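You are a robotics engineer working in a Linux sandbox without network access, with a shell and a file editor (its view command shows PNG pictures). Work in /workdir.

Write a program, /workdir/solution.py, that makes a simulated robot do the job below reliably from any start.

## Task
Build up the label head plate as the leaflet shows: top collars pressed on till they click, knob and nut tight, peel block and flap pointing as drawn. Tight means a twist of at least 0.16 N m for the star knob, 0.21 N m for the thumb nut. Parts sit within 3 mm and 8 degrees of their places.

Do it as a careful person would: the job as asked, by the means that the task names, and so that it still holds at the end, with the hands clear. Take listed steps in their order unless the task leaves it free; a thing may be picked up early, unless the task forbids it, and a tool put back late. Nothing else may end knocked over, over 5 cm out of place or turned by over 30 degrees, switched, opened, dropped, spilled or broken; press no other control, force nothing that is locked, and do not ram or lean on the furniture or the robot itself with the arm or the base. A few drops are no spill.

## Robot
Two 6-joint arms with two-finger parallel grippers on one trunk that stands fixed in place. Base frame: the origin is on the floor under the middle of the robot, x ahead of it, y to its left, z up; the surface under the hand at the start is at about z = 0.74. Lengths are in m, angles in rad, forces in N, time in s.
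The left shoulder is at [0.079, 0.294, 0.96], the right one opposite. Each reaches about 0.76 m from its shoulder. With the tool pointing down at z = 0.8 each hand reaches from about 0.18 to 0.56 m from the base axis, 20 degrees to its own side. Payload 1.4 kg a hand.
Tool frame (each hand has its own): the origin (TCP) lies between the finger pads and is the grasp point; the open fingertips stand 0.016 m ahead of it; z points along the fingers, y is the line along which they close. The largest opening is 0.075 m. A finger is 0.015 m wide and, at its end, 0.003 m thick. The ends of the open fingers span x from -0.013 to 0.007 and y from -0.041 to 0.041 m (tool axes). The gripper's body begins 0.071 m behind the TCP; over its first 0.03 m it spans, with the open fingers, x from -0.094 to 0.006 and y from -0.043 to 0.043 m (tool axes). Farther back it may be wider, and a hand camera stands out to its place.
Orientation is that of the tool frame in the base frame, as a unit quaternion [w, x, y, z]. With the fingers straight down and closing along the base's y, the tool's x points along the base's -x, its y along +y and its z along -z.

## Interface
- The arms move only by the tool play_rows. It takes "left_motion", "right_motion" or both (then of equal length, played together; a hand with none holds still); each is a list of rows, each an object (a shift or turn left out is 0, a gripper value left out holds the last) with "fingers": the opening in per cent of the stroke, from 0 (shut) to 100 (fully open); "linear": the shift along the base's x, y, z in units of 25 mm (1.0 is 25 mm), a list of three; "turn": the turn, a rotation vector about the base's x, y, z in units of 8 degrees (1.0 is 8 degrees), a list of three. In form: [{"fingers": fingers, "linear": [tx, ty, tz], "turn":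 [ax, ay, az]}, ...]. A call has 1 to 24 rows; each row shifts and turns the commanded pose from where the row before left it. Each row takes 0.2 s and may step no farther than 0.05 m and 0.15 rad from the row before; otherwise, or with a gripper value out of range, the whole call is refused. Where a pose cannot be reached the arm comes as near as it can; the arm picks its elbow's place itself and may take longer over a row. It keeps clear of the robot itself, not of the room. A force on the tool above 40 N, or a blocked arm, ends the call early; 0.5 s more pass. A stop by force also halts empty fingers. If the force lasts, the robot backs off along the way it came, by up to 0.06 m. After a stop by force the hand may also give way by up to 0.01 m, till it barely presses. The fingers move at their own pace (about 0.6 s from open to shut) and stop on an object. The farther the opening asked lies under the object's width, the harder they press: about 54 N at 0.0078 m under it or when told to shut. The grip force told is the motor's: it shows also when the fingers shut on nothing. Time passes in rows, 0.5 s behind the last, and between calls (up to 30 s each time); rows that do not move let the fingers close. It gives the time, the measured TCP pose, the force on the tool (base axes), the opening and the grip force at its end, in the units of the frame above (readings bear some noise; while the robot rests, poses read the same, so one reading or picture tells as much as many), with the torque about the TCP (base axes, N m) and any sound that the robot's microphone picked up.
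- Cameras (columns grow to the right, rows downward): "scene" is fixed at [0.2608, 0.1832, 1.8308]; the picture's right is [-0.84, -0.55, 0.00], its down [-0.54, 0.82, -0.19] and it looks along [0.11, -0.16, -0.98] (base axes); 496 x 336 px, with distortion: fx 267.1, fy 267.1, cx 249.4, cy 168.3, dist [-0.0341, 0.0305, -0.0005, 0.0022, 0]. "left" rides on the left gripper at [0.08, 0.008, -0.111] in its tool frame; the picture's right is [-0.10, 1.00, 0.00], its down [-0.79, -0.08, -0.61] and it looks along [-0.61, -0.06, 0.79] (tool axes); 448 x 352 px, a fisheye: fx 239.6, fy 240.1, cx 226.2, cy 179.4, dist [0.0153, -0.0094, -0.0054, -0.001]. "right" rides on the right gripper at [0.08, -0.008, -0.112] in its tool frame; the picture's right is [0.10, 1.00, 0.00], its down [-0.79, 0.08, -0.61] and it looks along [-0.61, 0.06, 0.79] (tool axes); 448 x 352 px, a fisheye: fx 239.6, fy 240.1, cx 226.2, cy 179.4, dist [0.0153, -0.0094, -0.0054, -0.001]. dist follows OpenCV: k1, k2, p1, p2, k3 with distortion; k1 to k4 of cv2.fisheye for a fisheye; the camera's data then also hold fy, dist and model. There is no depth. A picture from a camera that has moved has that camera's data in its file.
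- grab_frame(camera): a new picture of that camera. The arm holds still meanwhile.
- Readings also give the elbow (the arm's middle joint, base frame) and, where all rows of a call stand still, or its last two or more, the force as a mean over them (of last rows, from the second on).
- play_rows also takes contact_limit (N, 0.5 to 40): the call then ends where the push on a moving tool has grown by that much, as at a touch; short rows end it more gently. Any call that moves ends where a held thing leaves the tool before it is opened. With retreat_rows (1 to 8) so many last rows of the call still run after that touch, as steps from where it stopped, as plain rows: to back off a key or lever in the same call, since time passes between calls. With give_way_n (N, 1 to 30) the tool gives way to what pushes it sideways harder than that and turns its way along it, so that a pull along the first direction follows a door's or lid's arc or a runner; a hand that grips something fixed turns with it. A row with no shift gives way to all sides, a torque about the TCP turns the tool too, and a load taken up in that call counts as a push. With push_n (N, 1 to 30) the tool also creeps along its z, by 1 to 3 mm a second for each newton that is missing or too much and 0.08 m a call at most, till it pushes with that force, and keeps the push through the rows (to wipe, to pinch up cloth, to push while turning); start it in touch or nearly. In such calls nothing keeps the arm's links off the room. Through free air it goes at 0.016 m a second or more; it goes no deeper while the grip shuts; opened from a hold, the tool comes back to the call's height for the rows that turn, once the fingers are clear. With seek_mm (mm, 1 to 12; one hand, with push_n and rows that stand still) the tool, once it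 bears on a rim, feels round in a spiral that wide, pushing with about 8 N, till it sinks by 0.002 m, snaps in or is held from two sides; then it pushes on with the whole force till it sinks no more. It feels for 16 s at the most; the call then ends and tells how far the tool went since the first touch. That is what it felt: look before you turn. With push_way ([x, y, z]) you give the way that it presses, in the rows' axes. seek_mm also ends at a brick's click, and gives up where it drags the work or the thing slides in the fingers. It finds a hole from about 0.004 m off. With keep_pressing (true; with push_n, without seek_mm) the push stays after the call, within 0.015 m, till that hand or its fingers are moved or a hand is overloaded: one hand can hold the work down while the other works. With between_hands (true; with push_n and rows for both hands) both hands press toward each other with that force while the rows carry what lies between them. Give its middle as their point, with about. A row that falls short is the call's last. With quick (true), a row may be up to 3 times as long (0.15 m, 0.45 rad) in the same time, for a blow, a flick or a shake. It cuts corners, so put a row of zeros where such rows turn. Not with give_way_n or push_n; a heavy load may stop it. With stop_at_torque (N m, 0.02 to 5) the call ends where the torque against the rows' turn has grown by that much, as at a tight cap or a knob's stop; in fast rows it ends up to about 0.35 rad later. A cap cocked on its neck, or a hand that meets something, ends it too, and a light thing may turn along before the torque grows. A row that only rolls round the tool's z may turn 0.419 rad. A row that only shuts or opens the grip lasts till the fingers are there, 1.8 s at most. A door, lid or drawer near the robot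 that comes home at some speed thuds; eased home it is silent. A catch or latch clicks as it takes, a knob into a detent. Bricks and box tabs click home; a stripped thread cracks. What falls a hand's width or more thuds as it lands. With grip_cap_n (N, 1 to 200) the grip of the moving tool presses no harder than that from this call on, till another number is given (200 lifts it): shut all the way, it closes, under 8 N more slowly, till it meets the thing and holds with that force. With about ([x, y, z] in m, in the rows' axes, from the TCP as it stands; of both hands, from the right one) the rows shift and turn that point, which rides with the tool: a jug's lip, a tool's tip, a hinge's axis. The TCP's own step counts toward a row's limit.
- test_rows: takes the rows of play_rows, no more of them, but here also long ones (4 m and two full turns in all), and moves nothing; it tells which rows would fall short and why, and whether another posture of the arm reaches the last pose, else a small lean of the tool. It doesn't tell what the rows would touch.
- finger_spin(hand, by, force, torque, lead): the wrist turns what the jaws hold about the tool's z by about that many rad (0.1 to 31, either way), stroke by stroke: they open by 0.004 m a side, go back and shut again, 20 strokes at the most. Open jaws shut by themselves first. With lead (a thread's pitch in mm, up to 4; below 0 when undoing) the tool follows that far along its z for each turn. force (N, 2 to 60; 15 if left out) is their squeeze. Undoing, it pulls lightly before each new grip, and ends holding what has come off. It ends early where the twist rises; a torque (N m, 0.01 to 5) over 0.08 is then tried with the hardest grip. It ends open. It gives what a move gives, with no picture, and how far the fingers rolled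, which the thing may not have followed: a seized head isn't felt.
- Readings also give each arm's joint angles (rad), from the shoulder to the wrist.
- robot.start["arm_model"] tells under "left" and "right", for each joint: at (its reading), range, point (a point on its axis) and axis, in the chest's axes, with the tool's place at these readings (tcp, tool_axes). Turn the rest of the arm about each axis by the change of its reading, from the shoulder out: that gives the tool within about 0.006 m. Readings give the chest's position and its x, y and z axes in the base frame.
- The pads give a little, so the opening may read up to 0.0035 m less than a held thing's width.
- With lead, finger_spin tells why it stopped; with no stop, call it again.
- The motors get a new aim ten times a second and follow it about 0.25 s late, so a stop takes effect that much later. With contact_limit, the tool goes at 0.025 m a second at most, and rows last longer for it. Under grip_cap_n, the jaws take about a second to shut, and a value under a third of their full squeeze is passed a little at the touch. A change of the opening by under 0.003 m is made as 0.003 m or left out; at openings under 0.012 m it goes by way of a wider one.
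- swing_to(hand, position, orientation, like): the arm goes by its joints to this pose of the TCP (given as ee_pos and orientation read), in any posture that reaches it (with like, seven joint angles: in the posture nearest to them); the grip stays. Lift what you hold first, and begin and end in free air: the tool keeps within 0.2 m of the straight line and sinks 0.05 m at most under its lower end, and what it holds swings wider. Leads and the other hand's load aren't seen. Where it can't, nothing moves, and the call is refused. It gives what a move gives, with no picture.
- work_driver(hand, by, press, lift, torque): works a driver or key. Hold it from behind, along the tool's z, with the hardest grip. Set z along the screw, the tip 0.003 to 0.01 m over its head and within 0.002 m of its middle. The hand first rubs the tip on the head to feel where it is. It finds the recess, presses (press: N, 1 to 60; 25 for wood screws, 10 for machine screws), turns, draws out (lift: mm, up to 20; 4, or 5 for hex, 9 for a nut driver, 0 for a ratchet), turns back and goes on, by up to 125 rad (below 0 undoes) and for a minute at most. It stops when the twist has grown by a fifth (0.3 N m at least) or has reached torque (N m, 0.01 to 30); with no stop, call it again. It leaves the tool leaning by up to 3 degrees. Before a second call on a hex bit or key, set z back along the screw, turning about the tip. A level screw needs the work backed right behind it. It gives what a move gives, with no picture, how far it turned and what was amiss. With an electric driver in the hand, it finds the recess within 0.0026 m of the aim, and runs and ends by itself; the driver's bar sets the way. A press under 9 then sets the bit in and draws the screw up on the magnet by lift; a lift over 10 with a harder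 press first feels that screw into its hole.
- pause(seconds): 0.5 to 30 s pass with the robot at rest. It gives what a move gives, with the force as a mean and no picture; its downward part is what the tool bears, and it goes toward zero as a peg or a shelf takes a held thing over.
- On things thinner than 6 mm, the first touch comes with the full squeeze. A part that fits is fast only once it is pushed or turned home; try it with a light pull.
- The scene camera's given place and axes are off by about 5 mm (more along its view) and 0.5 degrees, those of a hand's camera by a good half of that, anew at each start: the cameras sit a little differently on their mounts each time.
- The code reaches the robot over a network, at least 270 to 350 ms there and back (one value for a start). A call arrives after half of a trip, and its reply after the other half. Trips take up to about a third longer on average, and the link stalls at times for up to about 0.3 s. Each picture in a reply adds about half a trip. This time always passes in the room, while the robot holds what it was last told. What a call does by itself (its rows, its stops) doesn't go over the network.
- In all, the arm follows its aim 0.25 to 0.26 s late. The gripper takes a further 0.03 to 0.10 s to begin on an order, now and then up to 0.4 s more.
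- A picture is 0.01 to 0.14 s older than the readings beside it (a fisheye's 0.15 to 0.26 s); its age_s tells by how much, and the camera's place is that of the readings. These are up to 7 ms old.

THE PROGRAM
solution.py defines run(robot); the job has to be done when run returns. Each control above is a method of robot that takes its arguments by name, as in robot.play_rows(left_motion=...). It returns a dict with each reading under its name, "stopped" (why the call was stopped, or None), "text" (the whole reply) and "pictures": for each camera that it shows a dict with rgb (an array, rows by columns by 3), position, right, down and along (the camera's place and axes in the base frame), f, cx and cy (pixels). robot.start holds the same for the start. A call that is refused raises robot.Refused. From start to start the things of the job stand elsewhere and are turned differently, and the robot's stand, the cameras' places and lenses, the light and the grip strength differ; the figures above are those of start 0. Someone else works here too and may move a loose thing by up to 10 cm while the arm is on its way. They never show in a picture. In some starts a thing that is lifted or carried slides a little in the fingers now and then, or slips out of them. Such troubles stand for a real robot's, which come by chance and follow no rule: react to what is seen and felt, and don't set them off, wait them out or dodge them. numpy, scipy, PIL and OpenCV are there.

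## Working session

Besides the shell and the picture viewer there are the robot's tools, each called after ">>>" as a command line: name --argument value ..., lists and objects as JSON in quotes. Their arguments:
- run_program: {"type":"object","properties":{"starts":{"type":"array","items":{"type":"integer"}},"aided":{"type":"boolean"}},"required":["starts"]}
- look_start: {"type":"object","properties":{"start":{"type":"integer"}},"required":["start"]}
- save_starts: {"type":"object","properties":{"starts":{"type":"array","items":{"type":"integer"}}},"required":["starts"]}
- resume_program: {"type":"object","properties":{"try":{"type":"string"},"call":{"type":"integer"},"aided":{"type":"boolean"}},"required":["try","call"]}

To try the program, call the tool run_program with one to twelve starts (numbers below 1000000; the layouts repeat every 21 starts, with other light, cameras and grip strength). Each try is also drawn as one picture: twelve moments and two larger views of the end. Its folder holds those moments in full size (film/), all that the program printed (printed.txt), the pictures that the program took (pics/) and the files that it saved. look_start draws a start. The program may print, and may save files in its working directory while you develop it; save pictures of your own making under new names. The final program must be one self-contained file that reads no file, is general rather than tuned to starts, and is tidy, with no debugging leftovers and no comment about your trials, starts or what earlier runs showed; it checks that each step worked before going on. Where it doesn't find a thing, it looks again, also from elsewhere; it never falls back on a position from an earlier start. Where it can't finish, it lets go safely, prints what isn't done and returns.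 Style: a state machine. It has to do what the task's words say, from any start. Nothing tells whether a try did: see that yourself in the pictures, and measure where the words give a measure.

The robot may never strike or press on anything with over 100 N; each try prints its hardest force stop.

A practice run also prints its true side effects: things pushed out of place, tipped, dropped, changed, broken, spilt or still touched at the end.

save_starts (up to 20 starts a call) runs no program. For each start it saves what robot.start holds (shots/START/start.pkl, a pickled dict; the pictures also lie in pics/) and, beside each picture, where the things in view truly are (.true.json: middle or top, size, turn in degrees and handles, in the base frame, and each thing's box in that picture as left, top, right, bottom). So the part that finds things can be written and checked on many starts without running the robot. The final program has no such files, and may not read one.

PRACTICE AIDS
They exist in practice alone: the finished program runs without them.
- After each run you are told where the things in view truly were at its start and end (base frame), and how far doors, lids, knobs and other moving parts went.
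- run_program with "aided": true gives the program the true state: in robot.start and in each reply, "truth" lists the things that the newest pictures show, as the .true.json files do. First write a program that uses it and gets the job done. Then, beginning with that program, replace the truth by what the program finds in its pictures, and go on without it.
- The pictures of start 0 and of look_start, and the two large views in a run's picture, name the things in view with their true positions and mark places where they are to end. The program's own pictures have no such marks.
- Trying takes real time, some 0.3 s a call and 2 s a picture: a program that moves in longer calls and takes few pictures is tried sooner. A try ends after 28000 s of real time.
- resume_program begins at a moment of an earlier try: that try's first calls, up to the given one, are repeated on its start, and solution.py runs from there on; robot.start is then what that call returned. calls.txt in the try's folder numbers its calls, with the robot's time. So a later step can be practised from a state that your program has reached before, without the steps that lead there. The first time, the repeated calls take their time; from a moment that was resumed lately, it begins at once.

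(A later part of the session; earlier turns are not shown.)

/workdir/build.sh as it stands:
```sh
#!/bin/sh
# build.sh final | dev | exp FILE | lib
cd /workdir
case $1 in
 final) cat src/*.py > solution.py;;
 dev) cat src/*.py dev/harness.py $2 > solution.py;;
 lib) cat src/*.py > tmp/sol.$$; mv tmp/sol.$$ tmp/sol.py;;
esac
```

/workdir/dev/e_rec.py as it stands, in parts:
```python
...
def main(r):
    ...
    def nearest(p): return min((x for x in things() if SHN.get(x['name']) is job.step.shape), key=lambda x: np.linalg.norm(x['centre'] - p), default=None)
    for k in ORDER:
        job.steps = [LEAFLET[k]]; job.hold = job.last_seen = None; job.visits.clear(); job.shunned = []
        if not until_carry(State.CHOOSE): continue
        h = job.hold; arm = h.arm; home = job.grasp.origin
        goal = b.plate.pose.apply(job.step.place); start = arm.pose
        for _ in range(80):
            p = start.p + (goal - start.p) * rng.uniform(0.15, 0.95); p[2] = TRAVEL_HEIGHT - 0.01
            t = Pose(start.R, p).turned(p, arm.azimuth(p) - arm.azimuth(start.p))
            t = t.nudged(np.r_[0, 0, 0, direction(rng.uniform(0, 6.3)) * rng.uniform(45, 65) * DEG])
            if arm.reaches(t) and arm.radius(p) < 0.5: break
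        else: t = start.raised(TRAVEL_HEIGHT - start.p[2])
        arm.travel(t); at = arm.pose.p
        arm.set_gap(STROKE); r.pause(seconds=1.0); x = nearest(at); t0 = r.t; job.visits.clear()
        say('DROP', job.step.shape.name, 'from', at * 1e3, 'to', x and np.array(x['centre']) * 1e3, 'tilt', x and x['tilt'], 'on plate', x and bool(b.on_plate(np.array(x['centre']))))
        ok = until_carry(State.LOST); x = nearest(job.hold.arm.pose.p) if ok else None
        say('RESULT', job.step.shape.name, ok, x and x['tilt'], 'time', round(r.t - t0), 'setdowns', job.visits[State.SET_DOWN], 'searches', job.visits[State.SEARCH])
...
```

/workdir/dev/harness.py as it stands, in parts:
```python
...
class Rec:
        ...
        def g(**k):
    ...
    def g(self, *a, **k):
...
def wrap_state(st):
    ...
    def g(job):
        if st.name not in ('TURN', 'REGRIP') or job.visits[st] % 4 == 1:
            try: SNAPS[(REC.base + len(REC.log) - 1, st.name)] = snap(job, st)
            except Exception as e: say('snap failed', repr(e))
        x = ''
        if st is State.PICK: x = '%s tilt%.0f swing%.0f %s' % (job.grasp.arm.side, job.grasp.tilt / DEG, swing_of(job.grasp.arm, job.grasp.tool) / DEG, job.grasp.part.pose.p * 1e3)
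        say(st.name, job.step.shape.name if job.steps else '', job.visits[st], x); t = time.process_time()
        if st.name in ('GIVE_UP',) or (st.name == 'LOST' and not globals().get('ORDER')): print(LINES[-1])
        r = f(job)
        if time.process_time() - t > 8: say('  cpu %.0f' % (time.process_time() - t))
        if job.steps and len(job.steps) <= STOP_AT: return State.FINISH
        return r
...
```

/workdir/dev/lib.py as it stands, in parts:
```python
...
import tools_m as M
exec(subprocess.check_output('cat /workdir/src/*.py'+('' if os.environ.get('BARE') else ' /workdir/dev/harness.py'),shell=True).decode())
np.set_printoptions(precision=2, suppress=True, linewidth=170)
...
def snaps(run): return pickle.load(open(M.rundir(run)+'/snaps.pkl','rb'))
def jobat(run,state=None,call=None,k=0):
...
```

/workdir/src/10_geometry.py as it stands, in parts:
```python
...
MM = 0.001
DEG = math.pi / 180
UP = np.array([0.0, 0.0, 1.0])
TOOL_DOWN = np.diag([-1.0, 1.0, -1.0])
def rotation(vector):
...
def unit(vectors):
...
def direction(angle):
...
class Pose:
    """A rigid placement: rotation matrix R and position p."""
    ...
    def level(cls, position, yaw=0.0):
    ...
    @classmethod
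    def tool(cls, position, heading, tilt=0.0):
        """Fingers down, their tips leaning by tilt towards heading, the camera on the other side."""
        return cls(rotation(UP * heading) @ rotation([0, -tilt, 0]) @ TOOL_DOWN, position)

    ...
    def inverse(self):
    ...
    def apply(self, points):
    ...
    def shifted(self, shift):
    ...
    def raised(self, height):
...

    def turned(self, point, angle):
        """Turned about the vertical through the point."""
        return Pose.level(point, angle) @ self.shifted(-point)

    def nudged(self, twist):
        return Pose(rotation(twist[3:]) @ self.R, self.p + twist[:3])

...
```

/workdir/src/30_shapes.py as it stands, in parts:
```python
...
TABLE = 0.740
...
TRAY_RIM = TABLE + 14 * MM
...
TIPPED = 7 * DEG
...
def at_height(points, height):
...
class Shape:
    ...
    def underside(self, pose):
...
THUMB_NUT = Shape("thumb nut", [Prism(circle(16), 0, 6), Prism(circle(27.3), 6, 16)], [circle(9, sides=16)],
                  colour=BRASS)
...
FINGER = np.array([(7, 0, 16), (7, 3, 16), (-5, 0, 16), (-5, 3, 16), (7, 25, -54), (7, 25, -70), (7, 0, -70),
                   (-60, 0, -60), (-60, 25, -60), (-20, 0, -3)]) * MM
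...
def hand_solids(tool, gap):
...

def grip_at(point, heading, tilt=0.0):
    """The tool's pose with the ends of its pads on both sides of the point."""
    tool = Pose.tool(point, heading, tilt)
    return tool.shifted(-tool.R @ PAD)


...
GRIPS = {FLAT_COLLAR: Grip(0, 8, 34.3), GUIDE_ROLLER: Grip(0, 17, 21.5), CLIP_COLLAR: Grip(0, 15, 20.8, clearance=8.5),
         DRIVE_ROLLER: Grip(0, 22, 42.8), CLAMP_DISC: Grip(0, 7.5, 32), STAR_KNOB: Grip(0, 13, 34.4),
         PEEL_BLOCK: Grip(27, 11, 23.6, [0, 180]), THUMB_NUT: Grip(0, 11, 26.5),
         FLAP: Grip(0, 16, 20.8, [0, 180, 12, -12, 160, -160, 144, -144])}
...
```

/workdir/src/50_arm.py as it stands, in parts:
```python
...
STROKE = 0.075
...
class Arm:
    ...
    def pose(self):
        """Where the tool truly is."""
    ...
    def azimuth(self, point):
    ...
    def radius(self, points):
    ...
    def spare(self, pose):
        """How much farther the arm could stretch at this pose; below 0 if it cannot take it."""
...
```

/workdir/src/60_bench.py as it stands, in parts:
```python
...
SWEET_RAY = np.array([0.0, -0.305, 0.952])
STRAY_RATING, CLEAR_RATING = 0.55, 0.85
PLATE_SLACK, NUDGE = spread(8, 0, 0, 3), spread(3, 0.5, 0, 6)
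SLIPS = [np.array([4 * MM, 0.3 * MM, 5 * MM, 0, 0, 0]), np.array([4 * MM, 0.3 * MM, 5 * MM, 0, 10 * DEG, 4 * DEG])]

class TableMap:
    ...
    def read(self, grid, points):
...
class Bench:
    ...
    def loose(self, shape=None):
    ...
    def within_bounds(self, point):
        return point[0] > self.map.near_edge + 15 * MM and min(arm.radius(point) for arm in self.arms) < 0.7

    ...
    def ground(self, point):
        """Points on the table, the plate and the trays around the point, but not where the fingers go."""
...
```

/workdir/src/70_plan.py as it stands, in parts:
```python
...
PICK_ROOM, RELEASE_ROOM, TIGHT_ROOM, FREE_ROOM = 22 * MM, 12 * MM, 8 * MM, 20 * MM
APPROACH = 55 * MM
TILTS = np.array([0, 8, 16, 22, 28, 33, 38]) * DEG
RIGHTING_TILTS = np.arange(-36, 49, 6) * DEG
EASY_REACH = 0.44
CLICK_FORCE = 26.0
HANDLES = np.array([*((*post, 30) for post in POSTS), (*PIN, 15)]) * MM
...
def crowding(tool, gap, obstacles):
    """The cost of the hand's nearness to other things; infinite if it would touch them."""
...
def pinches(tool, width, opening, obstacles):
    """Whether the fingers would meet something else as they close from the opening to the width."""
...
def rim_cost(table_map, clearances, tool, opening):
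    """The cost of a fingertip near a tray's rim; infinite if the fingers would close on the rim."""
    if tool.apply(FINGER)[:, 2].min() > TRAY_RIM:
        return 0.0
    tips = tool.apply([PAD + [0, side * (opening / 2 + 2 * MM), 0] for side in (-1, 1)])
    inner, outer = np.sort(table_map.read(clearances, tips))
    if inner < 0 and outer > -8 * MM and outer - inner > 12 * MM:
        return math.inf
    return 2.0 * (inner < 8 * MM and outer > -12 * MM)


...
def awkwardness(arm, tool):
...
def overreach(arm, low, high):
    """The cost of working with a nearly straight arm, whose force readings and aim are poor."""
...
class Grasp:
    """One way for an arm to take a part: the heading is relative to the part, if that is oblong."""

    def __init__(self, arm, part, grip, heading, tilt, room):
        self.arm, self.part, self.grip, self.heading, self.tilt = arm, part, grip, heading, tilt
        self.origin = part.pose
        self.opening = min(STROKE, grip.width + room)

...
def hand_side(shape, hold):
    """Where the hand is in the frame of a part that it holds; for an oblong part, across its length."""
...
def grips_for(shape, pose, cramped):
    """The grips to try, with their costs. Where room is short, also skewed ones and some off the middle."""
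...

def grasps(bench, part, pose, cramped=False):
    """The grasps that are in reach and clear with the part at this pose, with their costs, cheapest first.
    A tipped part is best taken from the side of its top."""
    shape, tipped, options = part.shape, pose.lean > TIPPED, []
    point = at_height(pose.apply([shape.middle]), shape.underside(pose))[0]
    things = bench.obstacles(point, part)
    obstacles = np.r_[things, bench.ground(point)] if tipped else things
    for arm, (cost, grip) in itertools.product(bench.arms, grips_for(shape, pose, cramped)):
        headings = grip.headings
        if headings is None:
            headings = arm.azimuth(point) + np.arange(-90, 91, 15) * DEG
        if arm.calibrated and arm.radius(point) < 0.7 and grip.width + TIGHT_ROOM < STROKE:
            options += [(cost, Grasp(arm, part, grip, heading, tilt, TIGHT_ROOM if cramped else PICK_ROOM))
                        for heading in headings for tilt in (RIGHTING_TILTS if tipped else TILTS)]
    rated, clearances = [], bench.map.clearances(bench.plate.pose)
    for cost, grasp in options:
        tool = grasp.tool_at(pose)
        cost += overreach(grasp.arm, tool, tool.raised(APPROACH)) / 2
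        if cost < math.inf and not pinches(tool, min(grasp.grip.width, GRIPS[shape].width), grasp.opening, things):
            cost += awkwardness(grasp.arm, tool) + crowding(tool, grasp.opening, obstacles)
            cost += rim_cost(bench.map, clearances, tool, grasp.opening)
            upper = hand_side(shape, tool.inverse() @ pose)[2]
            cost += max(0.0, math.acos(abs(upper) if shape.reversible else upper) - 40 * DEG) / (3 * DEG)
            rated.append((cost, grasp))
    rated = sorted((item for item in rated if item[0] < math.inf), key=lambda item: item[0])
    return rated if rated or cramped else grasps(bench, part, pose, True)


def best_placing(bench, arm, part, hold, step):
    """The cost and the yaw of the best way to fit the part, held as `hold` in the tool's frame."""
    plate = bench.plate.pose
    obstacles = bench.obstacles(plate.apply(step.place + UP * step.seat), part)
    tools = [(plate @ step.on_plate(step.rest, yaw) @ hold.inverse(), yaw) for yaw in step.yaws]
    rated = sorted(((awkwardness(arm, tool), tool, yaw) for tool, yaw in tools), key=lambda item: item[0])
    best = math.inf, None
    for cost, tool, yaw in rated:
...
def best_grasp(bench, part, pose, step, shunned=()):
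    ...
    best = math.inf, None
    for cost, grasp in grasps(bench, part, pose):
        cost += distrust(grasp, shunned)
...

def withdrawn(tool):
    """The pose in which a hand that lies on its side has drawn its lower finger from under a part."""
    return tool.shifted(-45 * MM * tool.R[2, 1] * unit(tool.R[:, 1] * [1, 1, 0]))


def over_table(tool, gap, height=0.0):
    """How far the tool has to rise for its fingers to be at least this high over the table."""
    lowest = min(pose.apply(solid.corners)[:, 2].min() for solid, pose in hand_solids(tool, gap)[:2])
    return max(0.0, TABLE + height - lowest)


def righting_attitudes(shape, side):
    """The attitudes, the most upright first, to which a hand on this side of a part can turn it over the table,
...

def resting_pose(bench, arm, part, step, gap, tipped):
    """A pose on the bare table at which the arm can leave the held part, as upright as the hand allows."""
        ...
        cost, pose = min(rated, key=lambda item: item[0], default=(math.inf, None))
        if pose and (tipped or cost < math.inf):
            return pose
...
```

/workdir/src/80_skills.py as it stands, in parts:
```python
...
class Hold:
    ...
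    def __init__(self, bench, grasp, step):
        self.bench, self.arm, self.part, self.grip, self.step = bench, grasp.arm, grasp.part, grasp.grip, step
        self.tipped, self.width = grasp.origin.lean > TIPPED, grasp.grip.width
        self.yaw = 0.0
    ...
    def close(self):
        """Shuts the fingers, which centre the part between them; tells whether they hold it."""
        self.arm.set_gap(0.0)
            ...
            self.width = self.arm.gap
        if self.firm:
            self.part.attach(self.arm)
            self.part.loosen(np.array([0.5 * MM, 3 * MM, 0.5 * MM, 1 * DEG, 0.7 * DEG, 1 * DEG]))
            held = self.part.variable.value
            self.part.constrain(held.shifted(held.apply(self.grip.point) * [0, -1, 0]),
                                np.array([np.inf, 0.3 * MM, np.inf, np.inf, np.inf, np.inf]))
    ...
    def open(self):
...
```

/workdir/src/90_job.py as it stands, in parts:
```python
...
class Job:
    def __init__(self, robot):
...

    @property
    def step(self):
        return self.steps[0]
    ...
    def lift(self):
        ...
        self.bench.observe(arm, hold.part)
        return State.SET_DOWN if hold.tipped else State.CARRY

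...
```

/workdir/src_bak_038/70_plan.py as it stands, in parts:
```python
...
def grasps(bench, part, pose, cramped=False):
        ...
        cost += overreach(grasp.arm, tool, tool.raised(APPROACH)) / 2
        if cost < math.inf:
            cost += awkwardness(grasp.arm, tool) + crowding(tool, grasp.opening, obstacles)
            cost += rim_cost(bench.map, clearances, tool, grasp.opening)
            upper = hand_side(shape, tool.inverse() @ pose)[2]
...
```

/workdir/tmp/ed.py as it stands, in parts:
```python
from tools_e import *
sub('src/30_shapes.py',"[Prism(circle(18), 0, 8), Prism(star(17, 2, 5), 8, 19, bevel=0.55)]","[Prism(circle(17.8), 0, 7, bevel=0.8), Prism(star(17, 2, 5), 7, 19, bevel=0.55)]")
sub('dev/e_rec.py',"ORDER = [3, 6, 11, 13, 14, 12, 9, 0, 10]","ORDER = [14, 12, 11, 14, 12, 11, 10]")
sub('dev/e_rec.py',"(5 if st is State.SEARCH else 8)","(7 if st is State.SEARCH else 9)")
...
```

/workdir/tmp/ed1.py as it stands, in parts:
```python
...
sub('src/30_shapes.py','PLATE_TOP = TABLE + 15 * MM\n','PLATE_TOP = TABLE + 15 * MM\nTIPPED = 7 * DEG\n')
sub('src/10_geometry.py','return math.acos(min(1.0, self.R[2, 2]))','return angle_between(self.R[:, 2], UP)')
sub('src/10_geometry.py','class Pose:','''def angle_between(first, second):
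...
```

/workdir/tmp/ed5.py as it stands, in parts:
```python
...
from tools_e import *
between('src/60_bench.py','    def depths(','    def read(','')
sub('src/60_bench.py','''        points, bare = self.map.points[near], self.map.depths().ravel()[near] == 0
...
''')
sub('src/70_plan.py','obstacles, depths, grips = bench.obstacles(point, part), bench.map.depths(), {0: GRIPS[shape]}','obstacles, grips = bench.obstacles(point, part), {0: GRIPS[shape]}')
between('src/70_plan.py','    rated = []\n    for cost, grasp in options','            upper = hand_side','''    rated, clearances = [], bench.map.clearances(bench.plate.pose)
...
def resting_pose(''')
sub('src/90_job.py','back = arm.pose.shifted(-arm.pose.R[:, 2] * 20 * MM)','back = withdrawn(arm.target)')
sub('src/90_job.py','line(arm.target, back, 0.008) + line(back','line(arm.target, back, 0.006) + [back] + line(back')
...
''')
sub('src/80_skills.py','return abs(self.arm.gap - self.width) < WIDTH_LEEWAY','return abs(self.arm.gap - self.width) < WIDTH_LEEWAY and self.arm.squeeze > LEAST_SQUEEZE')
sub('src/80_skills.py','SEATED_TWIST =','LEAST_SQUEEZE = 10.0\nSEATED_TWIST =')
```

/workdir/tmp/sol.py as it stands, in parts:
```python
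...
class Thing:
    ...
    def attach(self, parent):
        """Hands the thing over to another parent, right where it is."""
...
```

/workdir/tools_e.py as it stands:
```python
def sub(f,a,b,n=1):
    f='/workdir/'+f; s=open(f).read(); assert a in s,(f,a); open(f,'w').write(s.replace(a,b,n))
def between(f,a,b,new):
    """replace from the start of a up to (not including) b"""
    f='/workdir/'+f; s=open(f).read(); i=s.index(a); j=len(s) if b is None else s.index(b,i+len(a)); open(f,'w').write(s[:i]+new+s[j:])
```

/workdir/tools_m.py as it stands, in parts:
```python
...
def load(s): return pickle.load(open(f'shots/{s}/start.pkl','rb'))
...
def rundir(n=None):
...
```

```bash
cd /workdir && python - <<'EOF'
from tools_e import *
f='src/10_geometry.py'
sub(f,'''    def tool(cls, position, heading, tilt=0.0):
        """Fingers down, their tips leaning by tilt towards heading, the camera on the other side."""
        return cls(rotation(UP * heading) @ rotation([0, -tilt, 0]) @ TOOL_DOWN, position)''',
'''    def tool(cls, position, heading, tilt=0.0, roll=0.0):
        """Fingers down, their tips leaning by tilt towards heading, away from the camera, and by roll to the left."""
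        return cls(rotation(UP * heading) @ rotation([roll, 0, 0]) @ rotation([0, -tilt, 0]) @ TOOL_DOWN, position)''')
f='src/30_shapes.py'
sub(f,'''def grip_at(point, heading, tilt=0.0):''','''def fingers_low(tool, gap):
    """The height of the lowest point of the fingers."""
    return min(pose.apply(solid.corners)[:, 2].min() for solid, pose in hand_solids(tool, gap)[:2])


def grip_at(point, heading, tilt=0.0, roll=0.0):''')
sub(f,'tool = Pose.tool(point, heading, tilt)','tool = Pose.tool(point, heading, tilt, roll)')
f='src/70_plan.py'
sub(f,'''RIGHTING_TILTS = np.arange(-36, 49, 6) * DEG
''','''RIGHTING_TILTS = np.arange(-36, 49, 6) * DEG
FAR_TILT, FAR_ROLLS = 44 * DEG, np.array([10, -10, 16, -16, 22, -22]) * DEG
''')
sub(f,'if tool.apply(FINGER)[:, 2].min() > TRAY_RIM:','if fingers_low(tool, opening) > TRAY_RIM:')
between(f,'    def __init__(self, arm, part, grip, heading, tilt, room):','    @property\n    def tool(self)','''    def __init__(self, arm, part, grip, room, heading, tilt, roll):
        self.arm, self.part, self.grip = arm, part, grip
        self.heading, self.tilt, self.roll = heading, tilt, roll
        self.origin = part.pose
        self.opening = min(STROKE, grip.width + room)

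    def tool_at(self, pose):
        shape, grip = self.part.shape, self.grip
        tool = grip_at(pose.apply(grip.point), self.heading + pose.yaw * shape.oblong, self.tilt, self.roll)
        return tool.raised(max(0.0, shape.underside(pose) + grip.clearance - fingers_low(tool, grip.width)))

''')
between(f,'def grasps(bench','def best_placing','''def grasp_options(arms, part, pose, cramped, far):
    """The grasps to try, with their costs. Where the heading is bound, only a roll lets the hand reach farther."""
    tilts = RIGHTING_TILTS if pose.lean > TIPPED else [*TILTS, FAR_TILT] if far else TILTS
    for arm, (cost, grip) in itertools.product(arms, grips_for(part.shape, pose, cramped)):
        headings, rolls = grip.headings, FAR_ROLLS if far else [0.0]
        if headings is None:
            headings, rolls = arm.azimuth(pose.p) + np.arange(-90, 91, 15) * DEG, [0.0]
        if grip.width + TIGHT_ROOM < STROKE:
            for angles in itertools.product(headings, tilts, rolls):
                grasp = Grasp(arm, part, grip, TIGHT_ROOM if cramped else PICK_ROOM, *angles)
                yield cost + abs(grasp.roll) / (6 * DEG), grasp


def grasps(bench, part, pose, may_roll=True):
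    """The grasps that are in reach and clear with the part at this pose, with their costs, cheapest first.
    A tipped part is best taken from the side of its top."""
    shape = part.shape
    point = at_height(pose.apply([shape.middle]), shape.underside(pose))[0]
    arms = [arm for arm in bench.arms if arm.calibrated and arm.radius(point) < FARTHEST]
    things, clearances = bench.obstacles(point, part), bench.map.clearances(bench.plate.pose)
    for cramped, far in [(False, False), (True, False)] + [(False, True)] * may_roll:
        obstacles, rated = np.r_[things, bench.ground(point)] if far or pose.lean > TIPPED else things, []
        for cost, grasp in grasp_options(arms, part, pose, cramped, far):
            tool, width = grasp.tool_at(pose), min(grasp.grip.width, GRIPS[shape].width)
            cost += overreach(grasp.arm, tool, tool.raised(APPROACH)) / (1 if far else 2)
            if cost < math.inf and not pinches(tool, width, grasp.opening, things):
                cost += awkwardness(grasp.arm, tool) + crowding(tool, grasp.opening, obstacles)
                cost += rim_cost(bench.map, clearances, tool, grasp.opening)
                upper = hand_side(shape, tool.inverse() @ pose)[2]
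                cost += max(0.0, math.acos(abs(upper) if shape.reversible else upper) - 40 * DEG) / (3 * DEG)
                rated += [(cost, grasp)] * (cost < math.inf)
        if rated:
            return sorted(rated, key=lambda item: item[0])
    return []


''')
sub(f,'    for cost, grasp in grasps(bench, part, pose):','    for cost, grasp in grasps(bench, part, pose, may_roll=False):')
between(f,'def withdrawn(tool)','def righting_attitudes','''def withdrawn(tool):
    """The pose in which a hand that lies on its side has drawn its lower finger from under a part."""
    roll = tool.R[2, 1]
    return tool.shifted(-45 * MM * roll * unit(tool.R[:, 1] * [1, 1, 0])) if abs(roll) > 0.55 else tool


def over_table(tool, gap, height=0.0):
    """How far the tool has to rise for its fingers to be at least this high over the table."""
    return max(0.0, TABLE + height - fingers_low(tool, gap))


''')
f='src/60_bench.py'
sub(f,'for arm in self.arms) < 0.7','for arm in self.arms) < FARTHEST')
sub(f,'STRAY_RATING, CLEAR_RATING = 0.55, 0.85\n','STRAY_RATING, CLEAR_RATING = 0.55, 0.85\nFARTHEST = 0.72\n')
f='src/80_skills.py'
sub(f,'self.tipped, self.width = grasp.origin.lean > TIPPED, grasp.grip.width','self.askew, self.width = grasp.origin.lean > TIPPED or grasp.roll != 0, grasp.grip.width')
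import re
for f in ('src/80_skills.py','src/90_job.py'):
    s=open(f).read().replace('self.tipped','self.askew').replace('hold.tipped','hold.askew'); open(f,'w').write(s)
sub('src/70_plan.py','def resting_pose(bench, arm, part, step, gap, tipped):','def resting_pose(bench, arm, part, step, gap, askew):')
sub('src/70_plan.py','if pose and (tipped or cost < math.inf):','if pose and (askew or cost < math.inf):')
sub('dev/harness.py',"'%s tilt%.0f swing%.0f %s' % (job.grasp.arm.side, job.grasp.tilt / DEG,","'%s tilt%.0f roll%.0f swing%.0f %s' % (job.grasp.arm.side, job.grasp.tilt / DEG, job.grasp.roll / DEG,")
EOF
cat > tmp/t5.py <<'EOF'
exec(open('/workdir/dev/lib.py').read())
j=jobat('39_21','CHOOSE',709); b=j.bench; arm=b.arms[0]
for p in b.loose():
    p0=p.pose
    for dx in (-.04,-.02,0,.02,.04,.06,.08,.1):
        p.variable.value=p0.shifted([dx,0,0]); t=time.time(); R=grasps(b,p,p.pose)
        print(p.shape.name,'r%.3f'%arm.radius(p.pose.apply(GRIPS[p.shape].point)),len(R),'%.1fs'%(time.time()-t),[(round(c,1),round(g.heading/DEG),round(g.tilt/DEG),round(g.roll/DEG),round(g.opening*1e3),round(min(arm.spare(g.tool),arm.spare(g.tool.raised(APPROACH)))*1e3)) for c,g in R[:2]])
    p.variable.value=p0.shifted([0,0,1])
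EOF
python tmp/t5.py; ls dev; cat dev/mkres.py 2>/dev/null
```

```text
base.py
batch.py
batch2.py
bias.py
cal1.py
cal2.py
cal3.py
calls.py
dropset.py
e_all.py
e_body.py
e_cal.py
e_drop.py
e_rec.py
e_seek.py
e_survey.py
e_t.py
e_views.py
e_x.py
fing.py
harness.py
lib.py
ov.py
parts1.py
parts2.py
pf.py
posts.py
posts2.py
recset.py
replay.py
set6.py
shapecal.py
short.py
snapset.py
sum.py
t6.py
t6.sh
t6all.py
t_bias.py
t_block.py
t_body.py
t_body2.py
t_body3.py
t_ekf.py
t_hand.py
t_parts.py
t_pl.py
t_plan.py
t_plate.py
t_right.py
t_s2.py
t_s3.py
t_s4.py
t_s5.py
t_slide.py
t_slip.py
t_slip2.py
t_stray.py
tr.sh
ts.sh
ts2.sh
ts3.sh
v2.py
v3.py
v_stray.py
x_common.pyTraceback (most recent call last):
  File "/workdir/tmp/t5.py", line 6, in <module>
    p.variable.value=p0.shifted([dx,0,0]); t=time.time(); R=grasps(b,p,p.pose)
                                                            ~~~~~~^^^^^^^^^^^^
  File "<string>", line 1580, in grasps
TypeError: can't multiply sequence by non-int of type 'numpy.bool'
```

```bash
cd /workdir && python - <<'EOF'
from tools_e import *
f='src/70_plan.py'
sub(f,'''                rated += [(cost, grasp)] * (cost < math.inf)
''','''                if cost < math.inf:
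                    rated.append((cost, grasp))
''')
EOF
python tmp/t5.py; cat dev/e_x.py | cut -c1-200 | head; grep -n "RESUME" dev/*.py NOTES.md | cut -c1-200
```

```text
peel block r0.511 9 0.0s [(np.float64(2.9), 180, 8, 0, 46, 13), (np.float64(3.0), 180, 16, 0, 46, 21)]
peel block r0.531 6 0.0s [(np.float64(4.4), 0, 0, 0, 46, 4), (np.float64(4.5), 180, 22, 0, 46, 6)]
peel block r0.551 36 0.1s [(np.float64(4.8), 180, 16, -10, 46, 25), (np.float64(5.0), 180, 22, -10, 46, 29)]
peel block r0.571 32 0.1s [(np.float64(5.8), 180, 8, -16, 46, 23), (np.float64(5.9), 180, 16, -16, 46, 31)]
peel block r0.590 0 0.0s []
peel block r0.610 0 0.0s []
peel block r0.630 0 0.0s []
peel block r0.650 0 0.0s []
thumb nut r0.548 28 0.0s [(np.float64(2.4), 36, 28, 0, 48, 33), (np.float64(2.4), -54, 28, 0, 48, 33)]
thumb nut r0.568 30 0.0s [(np.float64(2.8), 37, 33, 0, 48, 29), (np.float64(2.8), -53, 33, 0, 48, 29)]
thumb nut r0.588 19 0.0s [(np.float64(2.2), -8, 33, 0, 48, 41), (np.float64(2.2), -8, 28, 0, 48, 19)]
thumb nut r0.608 12 0.0s [(np.float64(2.4), -8, 33, 0, 48, 21), (np.float64(2.5), -8, 38, 0, 48, 42)]
thumb nut r0.628 6 0.0s [(np.float64(2.7), -8, 38, 0, 48, 23), (np.float64(2.9), 7, 38, 0, 48, 19)]
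thumb nut r0.647 1 0.0s [(np.float64(6.2), -7, 38, 0, 48, 3)]
thumb nut r0.667 3 0.1s [(np.float64(6.8), -7, 44, 0, 48, 8), (np.float64(9.9), 8, 44, 0, 48, 3)]
thumb nut r0.687 0 0.1s []
flap r0.580 4 0.0s [(np.float64(2.9), 144, 33, 0, 43, 22), (np.float64(3.0), 144, 38, 0, 43, 38)]
flap r0.600 2 0.0s [(np.float64(3.4), 144, 38, 0, 43, 19), (np.float64(4.4), 144, 33, 0, 43, 3)]
flap r0.620 40 0.2s [(np.float64(4.9), 144, 38, -10, 43, 27), (np.float64(5.2), 144, 44, -10, 43, 44)]
flap r0.640 15 0.1s [(np.float64(5.5), 144, 44, -10, 43, 24), (np.float64(6.2), 144, 38, -16, 43, 23)]
flap r0.660 0 0.1s []
flap r0.679 0 0.1s []
flap r0.699 0 0.1s []
flap r0.719 0 0.1s []
STOP_AT = 0
dev/harness.py:115:STOP_AT = 0; RESUME = None
dev/harness.py:117:    if RESUME:
dev/harness.py:118:        r.base, b = RESUME; job, st = unsnap(base64.b64decode(b)); job.visits[st] -= 1; job.run(st)
```

```bash
cd /workdir && cat > tmp/t5.py <<'EOF'
exec(open('/workdir/dev/lib.py').read())
j=jobat('39_21','CHOOSE',709); b=j.bench; arm=b.arms[0]
P=[(p,p.pose) for p in b.loose()]
for dx in (.04,.06,.08,.1):
    for p,p0 in P: p.variable.value=p0.shifted([dx,0,0])
    for p,p0 in P:
        if p.shape is THUMB_NUT: continue
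        t=time.time(); R=grasps(b,p,p.pose)
        print(p.shape.name,'r%.3f'%arm.radius(p.pose.apply(GRIPS[p.shape].point)),len(R),'%.1fs'%(time.time()-t),[(round(float(c),1),round(g.heading/DEG),round(g.tilt/DEG),round(g.roll/DEG),round(g.opening*1e3),round(min(arm.spare(g.tool),arm.spare(g.tool.raised(APPROACH)))*1e3)) for c,g in R[:2]])
        if not R:
            pt=p.pose.p; th=b.obstacles(pt,p); gr=b.ground(pt)
            for c,g in grasp_options([arm],p,p.pose,False,True):
                t=g.tool
                if overreach(arm,t,t.raised(APPROACH))<math.inf: print('   ',round(g.heading/DEG),round(g.tilt/DEG),round(g.roll/DEG),crowding(t,g.opening,th),crowding(t,g.opening,gr),rim_cost(b.map,b.map.clearances(b.plate.pose),t,g.opening))
EOF
python tmp/t5.py | head -50; grep -n "RESUME\|resume" dev/*.sh dev/snapset.py | head -5; cat dev/snapset.py | head -20
```

```text
peel block r0.590 21 0.1s [(6.9, 180, 8, -22, 46, 29), (7.1, 180, 28, -16, 46, 19)]
flap r0.660 0 0.1s []
    160 33 -22 0.508098282829403 0.0 inf
    160 38 -22 0.8696408534363744 0.0 inf
    160 44 -22 1.078342894373817 0.7664320887251868 inf
    144 33 -22 0.5388217528762744 0.0 inf
    144 38 -16 0.3753572408194208 0.0 inf
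    144 38 -22 0.9143811965024609 0.0 inf
    144 44 -10 0.32695368041247796 0.10187819133441844 inf
    144 44 -16 0.7631057959245986 0.40959087333945043 inf
    144 44 -22 1.2816139623444571 0.8287692171799015 inf
peel block r0.610 13 0.1s [(7.8, 180, 22, -22, 46, 22), (7.9, 180, 28, -22, 46, 25)]
flap r0.679 0 0.1s []
    144 44 -22 1.2816139623444571 0.8287692171799015 inf
peel block r0.630 5 0.0s [(10.6, 180, 33, -22, 46, 6), (10.6, 180, 28, -22, 46, 5)]
flap r0.699 0 0.1s []
peel block r0.650 0 0.0s []
flap r0.719 0 0.1s []
def snapset(pats, states=None):
    """jobs whose last call was a picture, with that view"""
    global REC
    for pat in pats:
      for d in sorted(glob.glob('runs/%03d_start*'%pat)):
        L=pickle.load(open(d+'/log.pkl','rb')); REC=Rec(Fake(L[0][2])); seen=set()
        for key,blob in pickle.load(open(d+'/snaps.pkl','rb')).items():
            c=key[0]
            if c in seen or L[c][0]!='grab_frame' or L[c][1]['camera']=='scene' or (states and key[1] not in states): continue
            seen.add(c); job=unsnap(blob)[0]; arm=next(a for a in job.bench.arms if a.side==L[c][1]['camera'])
            if not arm.calibrated: continue
            yield d[6:].replace('_start','_'),c,key[1],job,View(arm,L[c][2]['pictures'][arm.side]),L[c][2].get('truth')
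```

```bash
cd /workdir && cat > dev/mkres.py <<'EOF'
"""mkres.py RUN_START CALL STATE [extra file] -> dev/e_x.py, solution.py"""
import sys,pickle,base64,os
sys.path[:0]=['/workdir']; import tools_m as M
S=pickle.load(open(M.rundir(sys.argv[1])+'/snaps.pkl','rb')); k=(int(sys.argv[2]),sys.argv[3])
open('/workdir/dev/e_x.py','w').write('RESUME = (%d, %r)\n'%(k[0],base64.b64encode(S[k]))+(open(sys.argv[4]).read() if len(sys.argv)>4 else ''))
os.system('/workdir/build.sh dev dev/e_x.py')
EOF
python dev/mkres.py 39_21 709 CHOOSE; sed -n '707,711p' runs/039_start21/calls.txt | cut -c1-150
```

```text
707 1750.4 s play_rows
708 1750.8 s grab_frame
709 1751.3 s grab_frame
710 1780.4 s play_rows
711 1781.9 s play_rows
```

>>> resume_program --try "039_start21" --call 709 --aided true

```text
start 21: the program ran to its end; ended at 2519 s after 287 calls; force stops 0; side effects: none; picture: runs/040_start21/film.png
truly, at the start (base frame, m): label head plate middle [0.523, 0.032, 0.774], turned -94.0 degrees; flat collar middle [0.472, 0.449, 0.75], turned -114.0 degrees; guide roller middle [0.534, 0.421, 0.757], turned -114.0 degrees; flat collar middle [0.445, 0.388, 0.75], turned -114.0 degrees; guide roller middle [0.507, 0.36, 0.757], turned -114.0 degrees; flat collar middle [0.418, 0.328, 0.75], turned -114.0 degrees; guide roller middle [0.48, 0.3, 0.757], turned -114.0 degrees; drive roller middle [0.523, -0.222, 0.761], turned -99.0 degrees; clamp disc middle [0.513, -0.287, 0.748], turned -99.0 degrees; peel block middle [0.585, -0.268, 0.753], turned -99.0 degrees; wipe-down flap middle [0.651, -0.269, 0.757], turned -99.0 degrees; clip-on collar middle [0.596, 0.392, 0.753], turned -24.0 degrees; clip-on collar middle [0.569, 0.332, 0.753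], turned -24.0 degrees; clip-on collar middle [0.542, 0.272, 0.753], turned -24.0 degrees; star knob middle [0.503, -0.348, 0.753], turned -9.0 degrees; thumb nut middle [0.632, -0.373, 0.752], turned -9.0 degrees
truly, at the end (base frame, m): label head plate middle [0.362, -0.013, 0.774], turned -97.0 degrees; flat collar middle [0.33, 0.069, 0.761], turned -131.0 degrees; guide roller middle [0.41, 0.004, 0.78], turned -167.0 degrees; flat collar middle [0.41, 0.004, 0.761], turned 178.0 degrees; flat collar middle [0.422, 0.099, 0.761], turned -161.0 degrees; guide roller middle [0.421, 0.099, 0.78], turned -144.0 degrees; drive roller middle [0.393, -0.109, 0.772], turned -99.0 degrees; clamp disc middle [0.393, -0.109, 0.793], turned -8.0 degrees; peel block middle [0.315, -0.039, 0.764], turned -97.0 degrees; wipe-down flap middle [0.303, -0.142, 0.768], turned -96.0 degrees; clip-on collar middle [0.41, 0.004, 0.803], turned -81.0 degrees; clip-on collar middle [0.329, 0.07, 0.803], turned -72.0 degrees; clip-on collar middle [0.421, 0.099, 0.803], turned -2.0 degrees; star knob middle [0.393, -0.109, 0.808], turned 4.0 degrees; thumb nut middle [0.313, -0.057, 0.781], turned 54.0 degrees; roller tray middle [0.507, 0.36, 0.746], turned -114.0 degrees
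calls 288 pics 112 t 2519.2 real 783
```

```bash
cd /workdir && grep -v "REGRIP\|TURN\|screw" runs/040_start21/trace.txt | cut -c1-190 | awk '/PICK peel block 2/{s=1} /CHOOSE flap 1/{s=0} /PICK flap 2/{s=1} !s'
```

```text
 709    0 CHOOSE peel block 2 
 709    0 PICK peel block 1 right tilt16 roll-10 swing78 [ 599.3 -236.4  744. ]
 713 1762   see r plate T n61(67) q0.98 s1.5 err[ 5.5 -4.  -0.2] yaw0.8 lean0/0
 713 1762   stock peck thut flap
 716 1767   see r plate T n41(58) q1.00 s0.8 err[ 5.6 -4.4 -0.3] yaw0.8 lean0/0 | peel  T n200 q0.67 s1.0 c0.4/n200 q0.70 s1.1 c0.4 err[ 8.  -0.5  0. ] yaw0.1 lean0/0
 719 1771   see r plate T n37(51) q0.97 s0.7 err[ 5.7 -4.4 -0.3] yaw0.8 lean0/0 | peel  T n157 q0.74 s1.2 c0.5/n157 q0.72 s0.4 c0.4 err[ 7.8 -0.7  0.1] yaw0.1 lean0/0
 721 1775   close True gap23.9 [ 0.4  0.  12.3]
 721 1775 LIFT peel block 1 
 724 1778   see r plate T n67(78) q1.00 s1.5 err[ 5.7 -4.4 -0.3] yaw0.8 lean0/0 | peel  F n122 q0.47 s2.2 c1.2/n121 q0.48 s1.7 c1.1 err[ 6.8 -2.1 -2.9] yaw0.1 lean3/8
 724 1778 SET_DOWN peel block 1 
 728 1788   see r plate N n28 q1.00 s2.1 err[ 5.7 -4.4 -0.3] yaw0.8 lean0/0 | peel  F n121 q0.49 s2.9 c0.9/n121 q0.49 s1.6 c0.8 err[ 3.1 -1.8  0. ] yaw0.4 lean2/9
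 733 1800 SEARCH peel block 2 
 739 1819   see l plate T n84 q1.00 s2.2 err[ 5.7 -4.5 -0.3] yaw0.8 lean0/0
 742 1825   see l plate T n57 q0.98 s1.9 err[ 5.7 -4.4 -0.3] yaw0.8 lean0/0
 745 1835   see l plate T n45 q1.00 s1.9 err[ 5.7 -4.4 -0.3] yaw0.8 lean0/0
 745 1835   strays 3 0.94[299.8 191.5 748.1] l0 0.94[299.8 191.5 748.1] l0
 748 1860   see l plate T n129 q1.00 s0.8 err[ 5.7 -4.4 -0.3] yaw0.8 lean0/0
 751 1866   see l plate T n66 q1.00 s0.6 err[ 5.7 -4.4 -0.3] yaw0.8 lean0/0
 755 1876   see l plate T n44 q1.00 s1.2 err[ 5.7 -4.4 -0.3] yaw0.8 lean0/0
 755 1876   strays 6 0.94[300.3 191.6 748.8] l0 0.94[300.3 191.6 748.8] l0
 755 1876   cpu 42
 755 1876 CHOOSE peel block 3 
 929 2358 CHOOSE flap 1 
 929 2358 PICK flap 1 right tilt38 roll-10 swing42 [ 664.9 -253.5  744. ]
 933 2367   see r plate N n0 q0.00 s0.0 err[ 6.8 -3.4 -0.3] yaw0.8 lean0/0
 933 2367   stock flap
 936 2373   see r plate N n0 q0.00 s0.0 err[ 6.8 -3.4 -0.3] yaw0.8 lean0/0 | flap T n121 q0.74 s1.5 c0.8/n121 q0.70 s0.6 c0.9 err[10.3 -3.4  0. ] yaw0.2 lean0/0
 939 2376   see r plate N n0 q0.00 s0.0 err[ 6.8 -3.4 -0.3] yaw0.8 lean0/0 | flap T n120 q0.77 s1.5 c1.2/n119 q0.80 s0.8 c1.2 err[ 9.5 -3.6  0.1] yaw0.0 lean0/0
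 941 2381   close True gap20.8 [-1.  -0.   7.9]
 941 2381 LIFT flap 1 
 943 2384   see r plate N n0 q0.00 s0.0 err[ 6.8 -3.4 -0.3] yaw0.8 lean0/0 | flap F n93 q0.47 s1.9 c0.7/n94 q0.52 s3.0 c0.9 err[10.4 -2.5 -1.6] yaw6.9 lean1/9
 943 2384 SET_DOWN flap 1 
 946 2390   see r plate T n38 q0.97 s1.2 err[ 6.8 -3.4 -0.4] yaw0.8 lean0/0 | flap T n91 q0.51 s2.4 c1.3/n86 q0.50 s1.7 c1.3 err[12.1 -4.2 -2.9] yaw8.7 lean0/10
 950 2402 SEARCH flap 1 
 952 2407   see r plate T n118(123) q1.00 s2.6 err[ 6.8 -3.4 -0.3] yaw0.8 lean0/0
 955 2412   see r plate T n102 q1.00 s1.5 err[ 6.8 -3.4 -0.3] yaw0.8 lean0/0
 959 2422   see r plate T n53 q1.00 s1.2 err[ 6.8 -3.4 -0.3] yaw0.8 lean0/0
 959 2422   strays 3 0.92[ 394.8 -225.2  749.8] l0 0.92[ 394.8 -225.2  749.8] l0
 962 2435   see r plate T n105(110) q1.00 s1.5 err[ 6.7 -3.4 -0.3] yaw0.8 lean0/0
 965 2441   see r plate T n129 q1.00 s3.1 err[ 6.7 -3.4 -0.4] yaw0.8 lean0/0
 969 2452   see r plate T n44 q1.00 s0.9 err[ 6.7 -3.4 -0.4] yaw0.8 lean0/0
 969 2452   strays 6 0.98[ 394.6 -225.9  751.9] l180 0.93[ 394.7 -225.9  752. ] l179
 969 2452   cpu 15
 969 2452 CHOOSE flap 2 
```

```bash
cd /workdir && grep -n "\.turned(" src/*.py dev/*.py | cut -c1-140; python - <<'EOF'
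from tools_e import *
f='src/10_geometry.py'
between(f,'    def turned(self, point, angle):','    def nudged','''    def turned(self, point, vector):
        """Turned by the rotation vector about the point."""
        return Pose(rotation(vector), point) @ self.shifted(-point)

''')
sub('dev/e_rec.py','.turned(p, arm.azimuth(p) - arm.azimuth(start.p))','.turned(p, UP * (arm.azimuth(p) - arm.azimuth(start.p)))')
f='src/80_skills.py'
sub(f,'''        self.askew, self.width = grasp.origin.lean > TIPPED or grasp.roll != 0, grasp.grip.width
''','''        self.width, self.roll = grasp.grip.width, grasp.roll
        self.askew = grasp.origin.lean > TIPPED or grasp.roll != 0
''')
sub(f,'''        """Shuts the fingers, which centre the part between them; tells whether they hold it."""''','''        """Shuts the fingers, which centre and square the part between them; tells whether they hold it."""''')
sub(f,'''        if self.firm:
            self.part.attach(self.arm)
''','''        if self.firm:
            pose, axis = self.part.pose, unit(np.cross(self.arm.pose.R[:, 1], UP))
            self.part.variable.value = pose.turned(pose.apply(self.grip.point), axis * self.roll)
            self.part.attach(self.arm)
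''')
EOF
cat > tmp/t6.py <<'EOF'
exec(open('/workdir/dev/lib.py').read())
for h in (0,1,2.5):
  t=Pose.tool([0,0,0],h,.5,-.3); axis=unit(np.cross(t.R[:,1],UP)); print(axis,direction(h),(t.inverse()@Pose.level([0,0,0],h).turned(np.zeros(3),axis*-.3)).R[1], Pose.tool([0,0,0],0,0,.3).R[:,2])
EOF
python tmp/t6.py; python dev/sum.py 39 | grep -v "start2[125]\|start3[67]" | tr ' ' '\n' | grep -v "^$" | tr '\n' ' ' | sed 's/!\([0-9]*\):[^!]*the arm was blocked; the com[a-z]*/B\1/g' | cut -c1-3000
```

```text
dev/e_drop.py:19:            t = Pose(start.R, p).turned(p, arm.azimuth(p) - arm.azimuth(start.p))
dev/e_rec.py:21:            t = Pose(start.R, p).turned(p, arm.azimuth(p) - arm.azimuth(start.p))
[ 1. -0.  0.] [1. 0. 0.] [ 0.  1. -0.] [ 0.    0.3  -0.96]
[ 0.54  0.84 -0.  ] [0.54 0.84 0.  ] [-0.  1. -0.] [ 0.    0.3  -0.96]
[-0.8  0.6  0. ] [-0.8  0.6  0. ] [0. 1. 0.] [ 0.    0.3  -0.96]
039_start29 [find_plate5 calibrate2 arrange5 B97 B100 B103 B106 !106:short row 14 (row 14: the arm would meet the robot's body; s B183] flat @223[pick2 lift] flat @247[lift] flat @272[lift] guide@300[lift] guide@325[lift] guide@347[lift] clip-@372[lift] clip-@403[lift] clip-@435[lift] drive@469[lift] clamp@504[lift] star @531[lift turn12] peel @671[lift insert3] thumb@720[!722:short row 2 (row 2: the arm can't take that pose from this p lift insert2 turn12] flap@865[lift insert3] 039_start38 [find_plate4 calibrate2 arrange4 B92 B96 !99:short row 12 (row 12: the arm would meet the robot's body; s !102:short row 1 (row 1: the arm would meet the robot's body; sho !105:short row 1 (row 1: the arm would meet the robot's body; sho] flat @190[lift] flat @217[lift] flat @239[pick2 lift] guide@265[lift] guide@289[lift] guide@314[lift] clip-@340[lift] clip-@370[lift] clip-@398[lift] drive@427[lift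] clamp@460[pick2 search lift] star @530[lift turn12] peel @669[lift] thumb@699[lift turn12] flap@836[lift] 039_start40 [find_plate4 calibrate2 arrange4] flat @201[lift] flat @232[lift] flat @262[lift insert3] guide@307[lift] guide@340[lift] guide@374[lift] clip-@402[lift] clip-@440[lift] clip-@475[pick2 lift2 carry2 insert9 set_down] drive@588[lift] clamp@620[lift] star @650[lift turn12] peel @793[search lift] thumb@861[lift turn12] flap@1005[pick2 lift2 carry2 set_down] 
```

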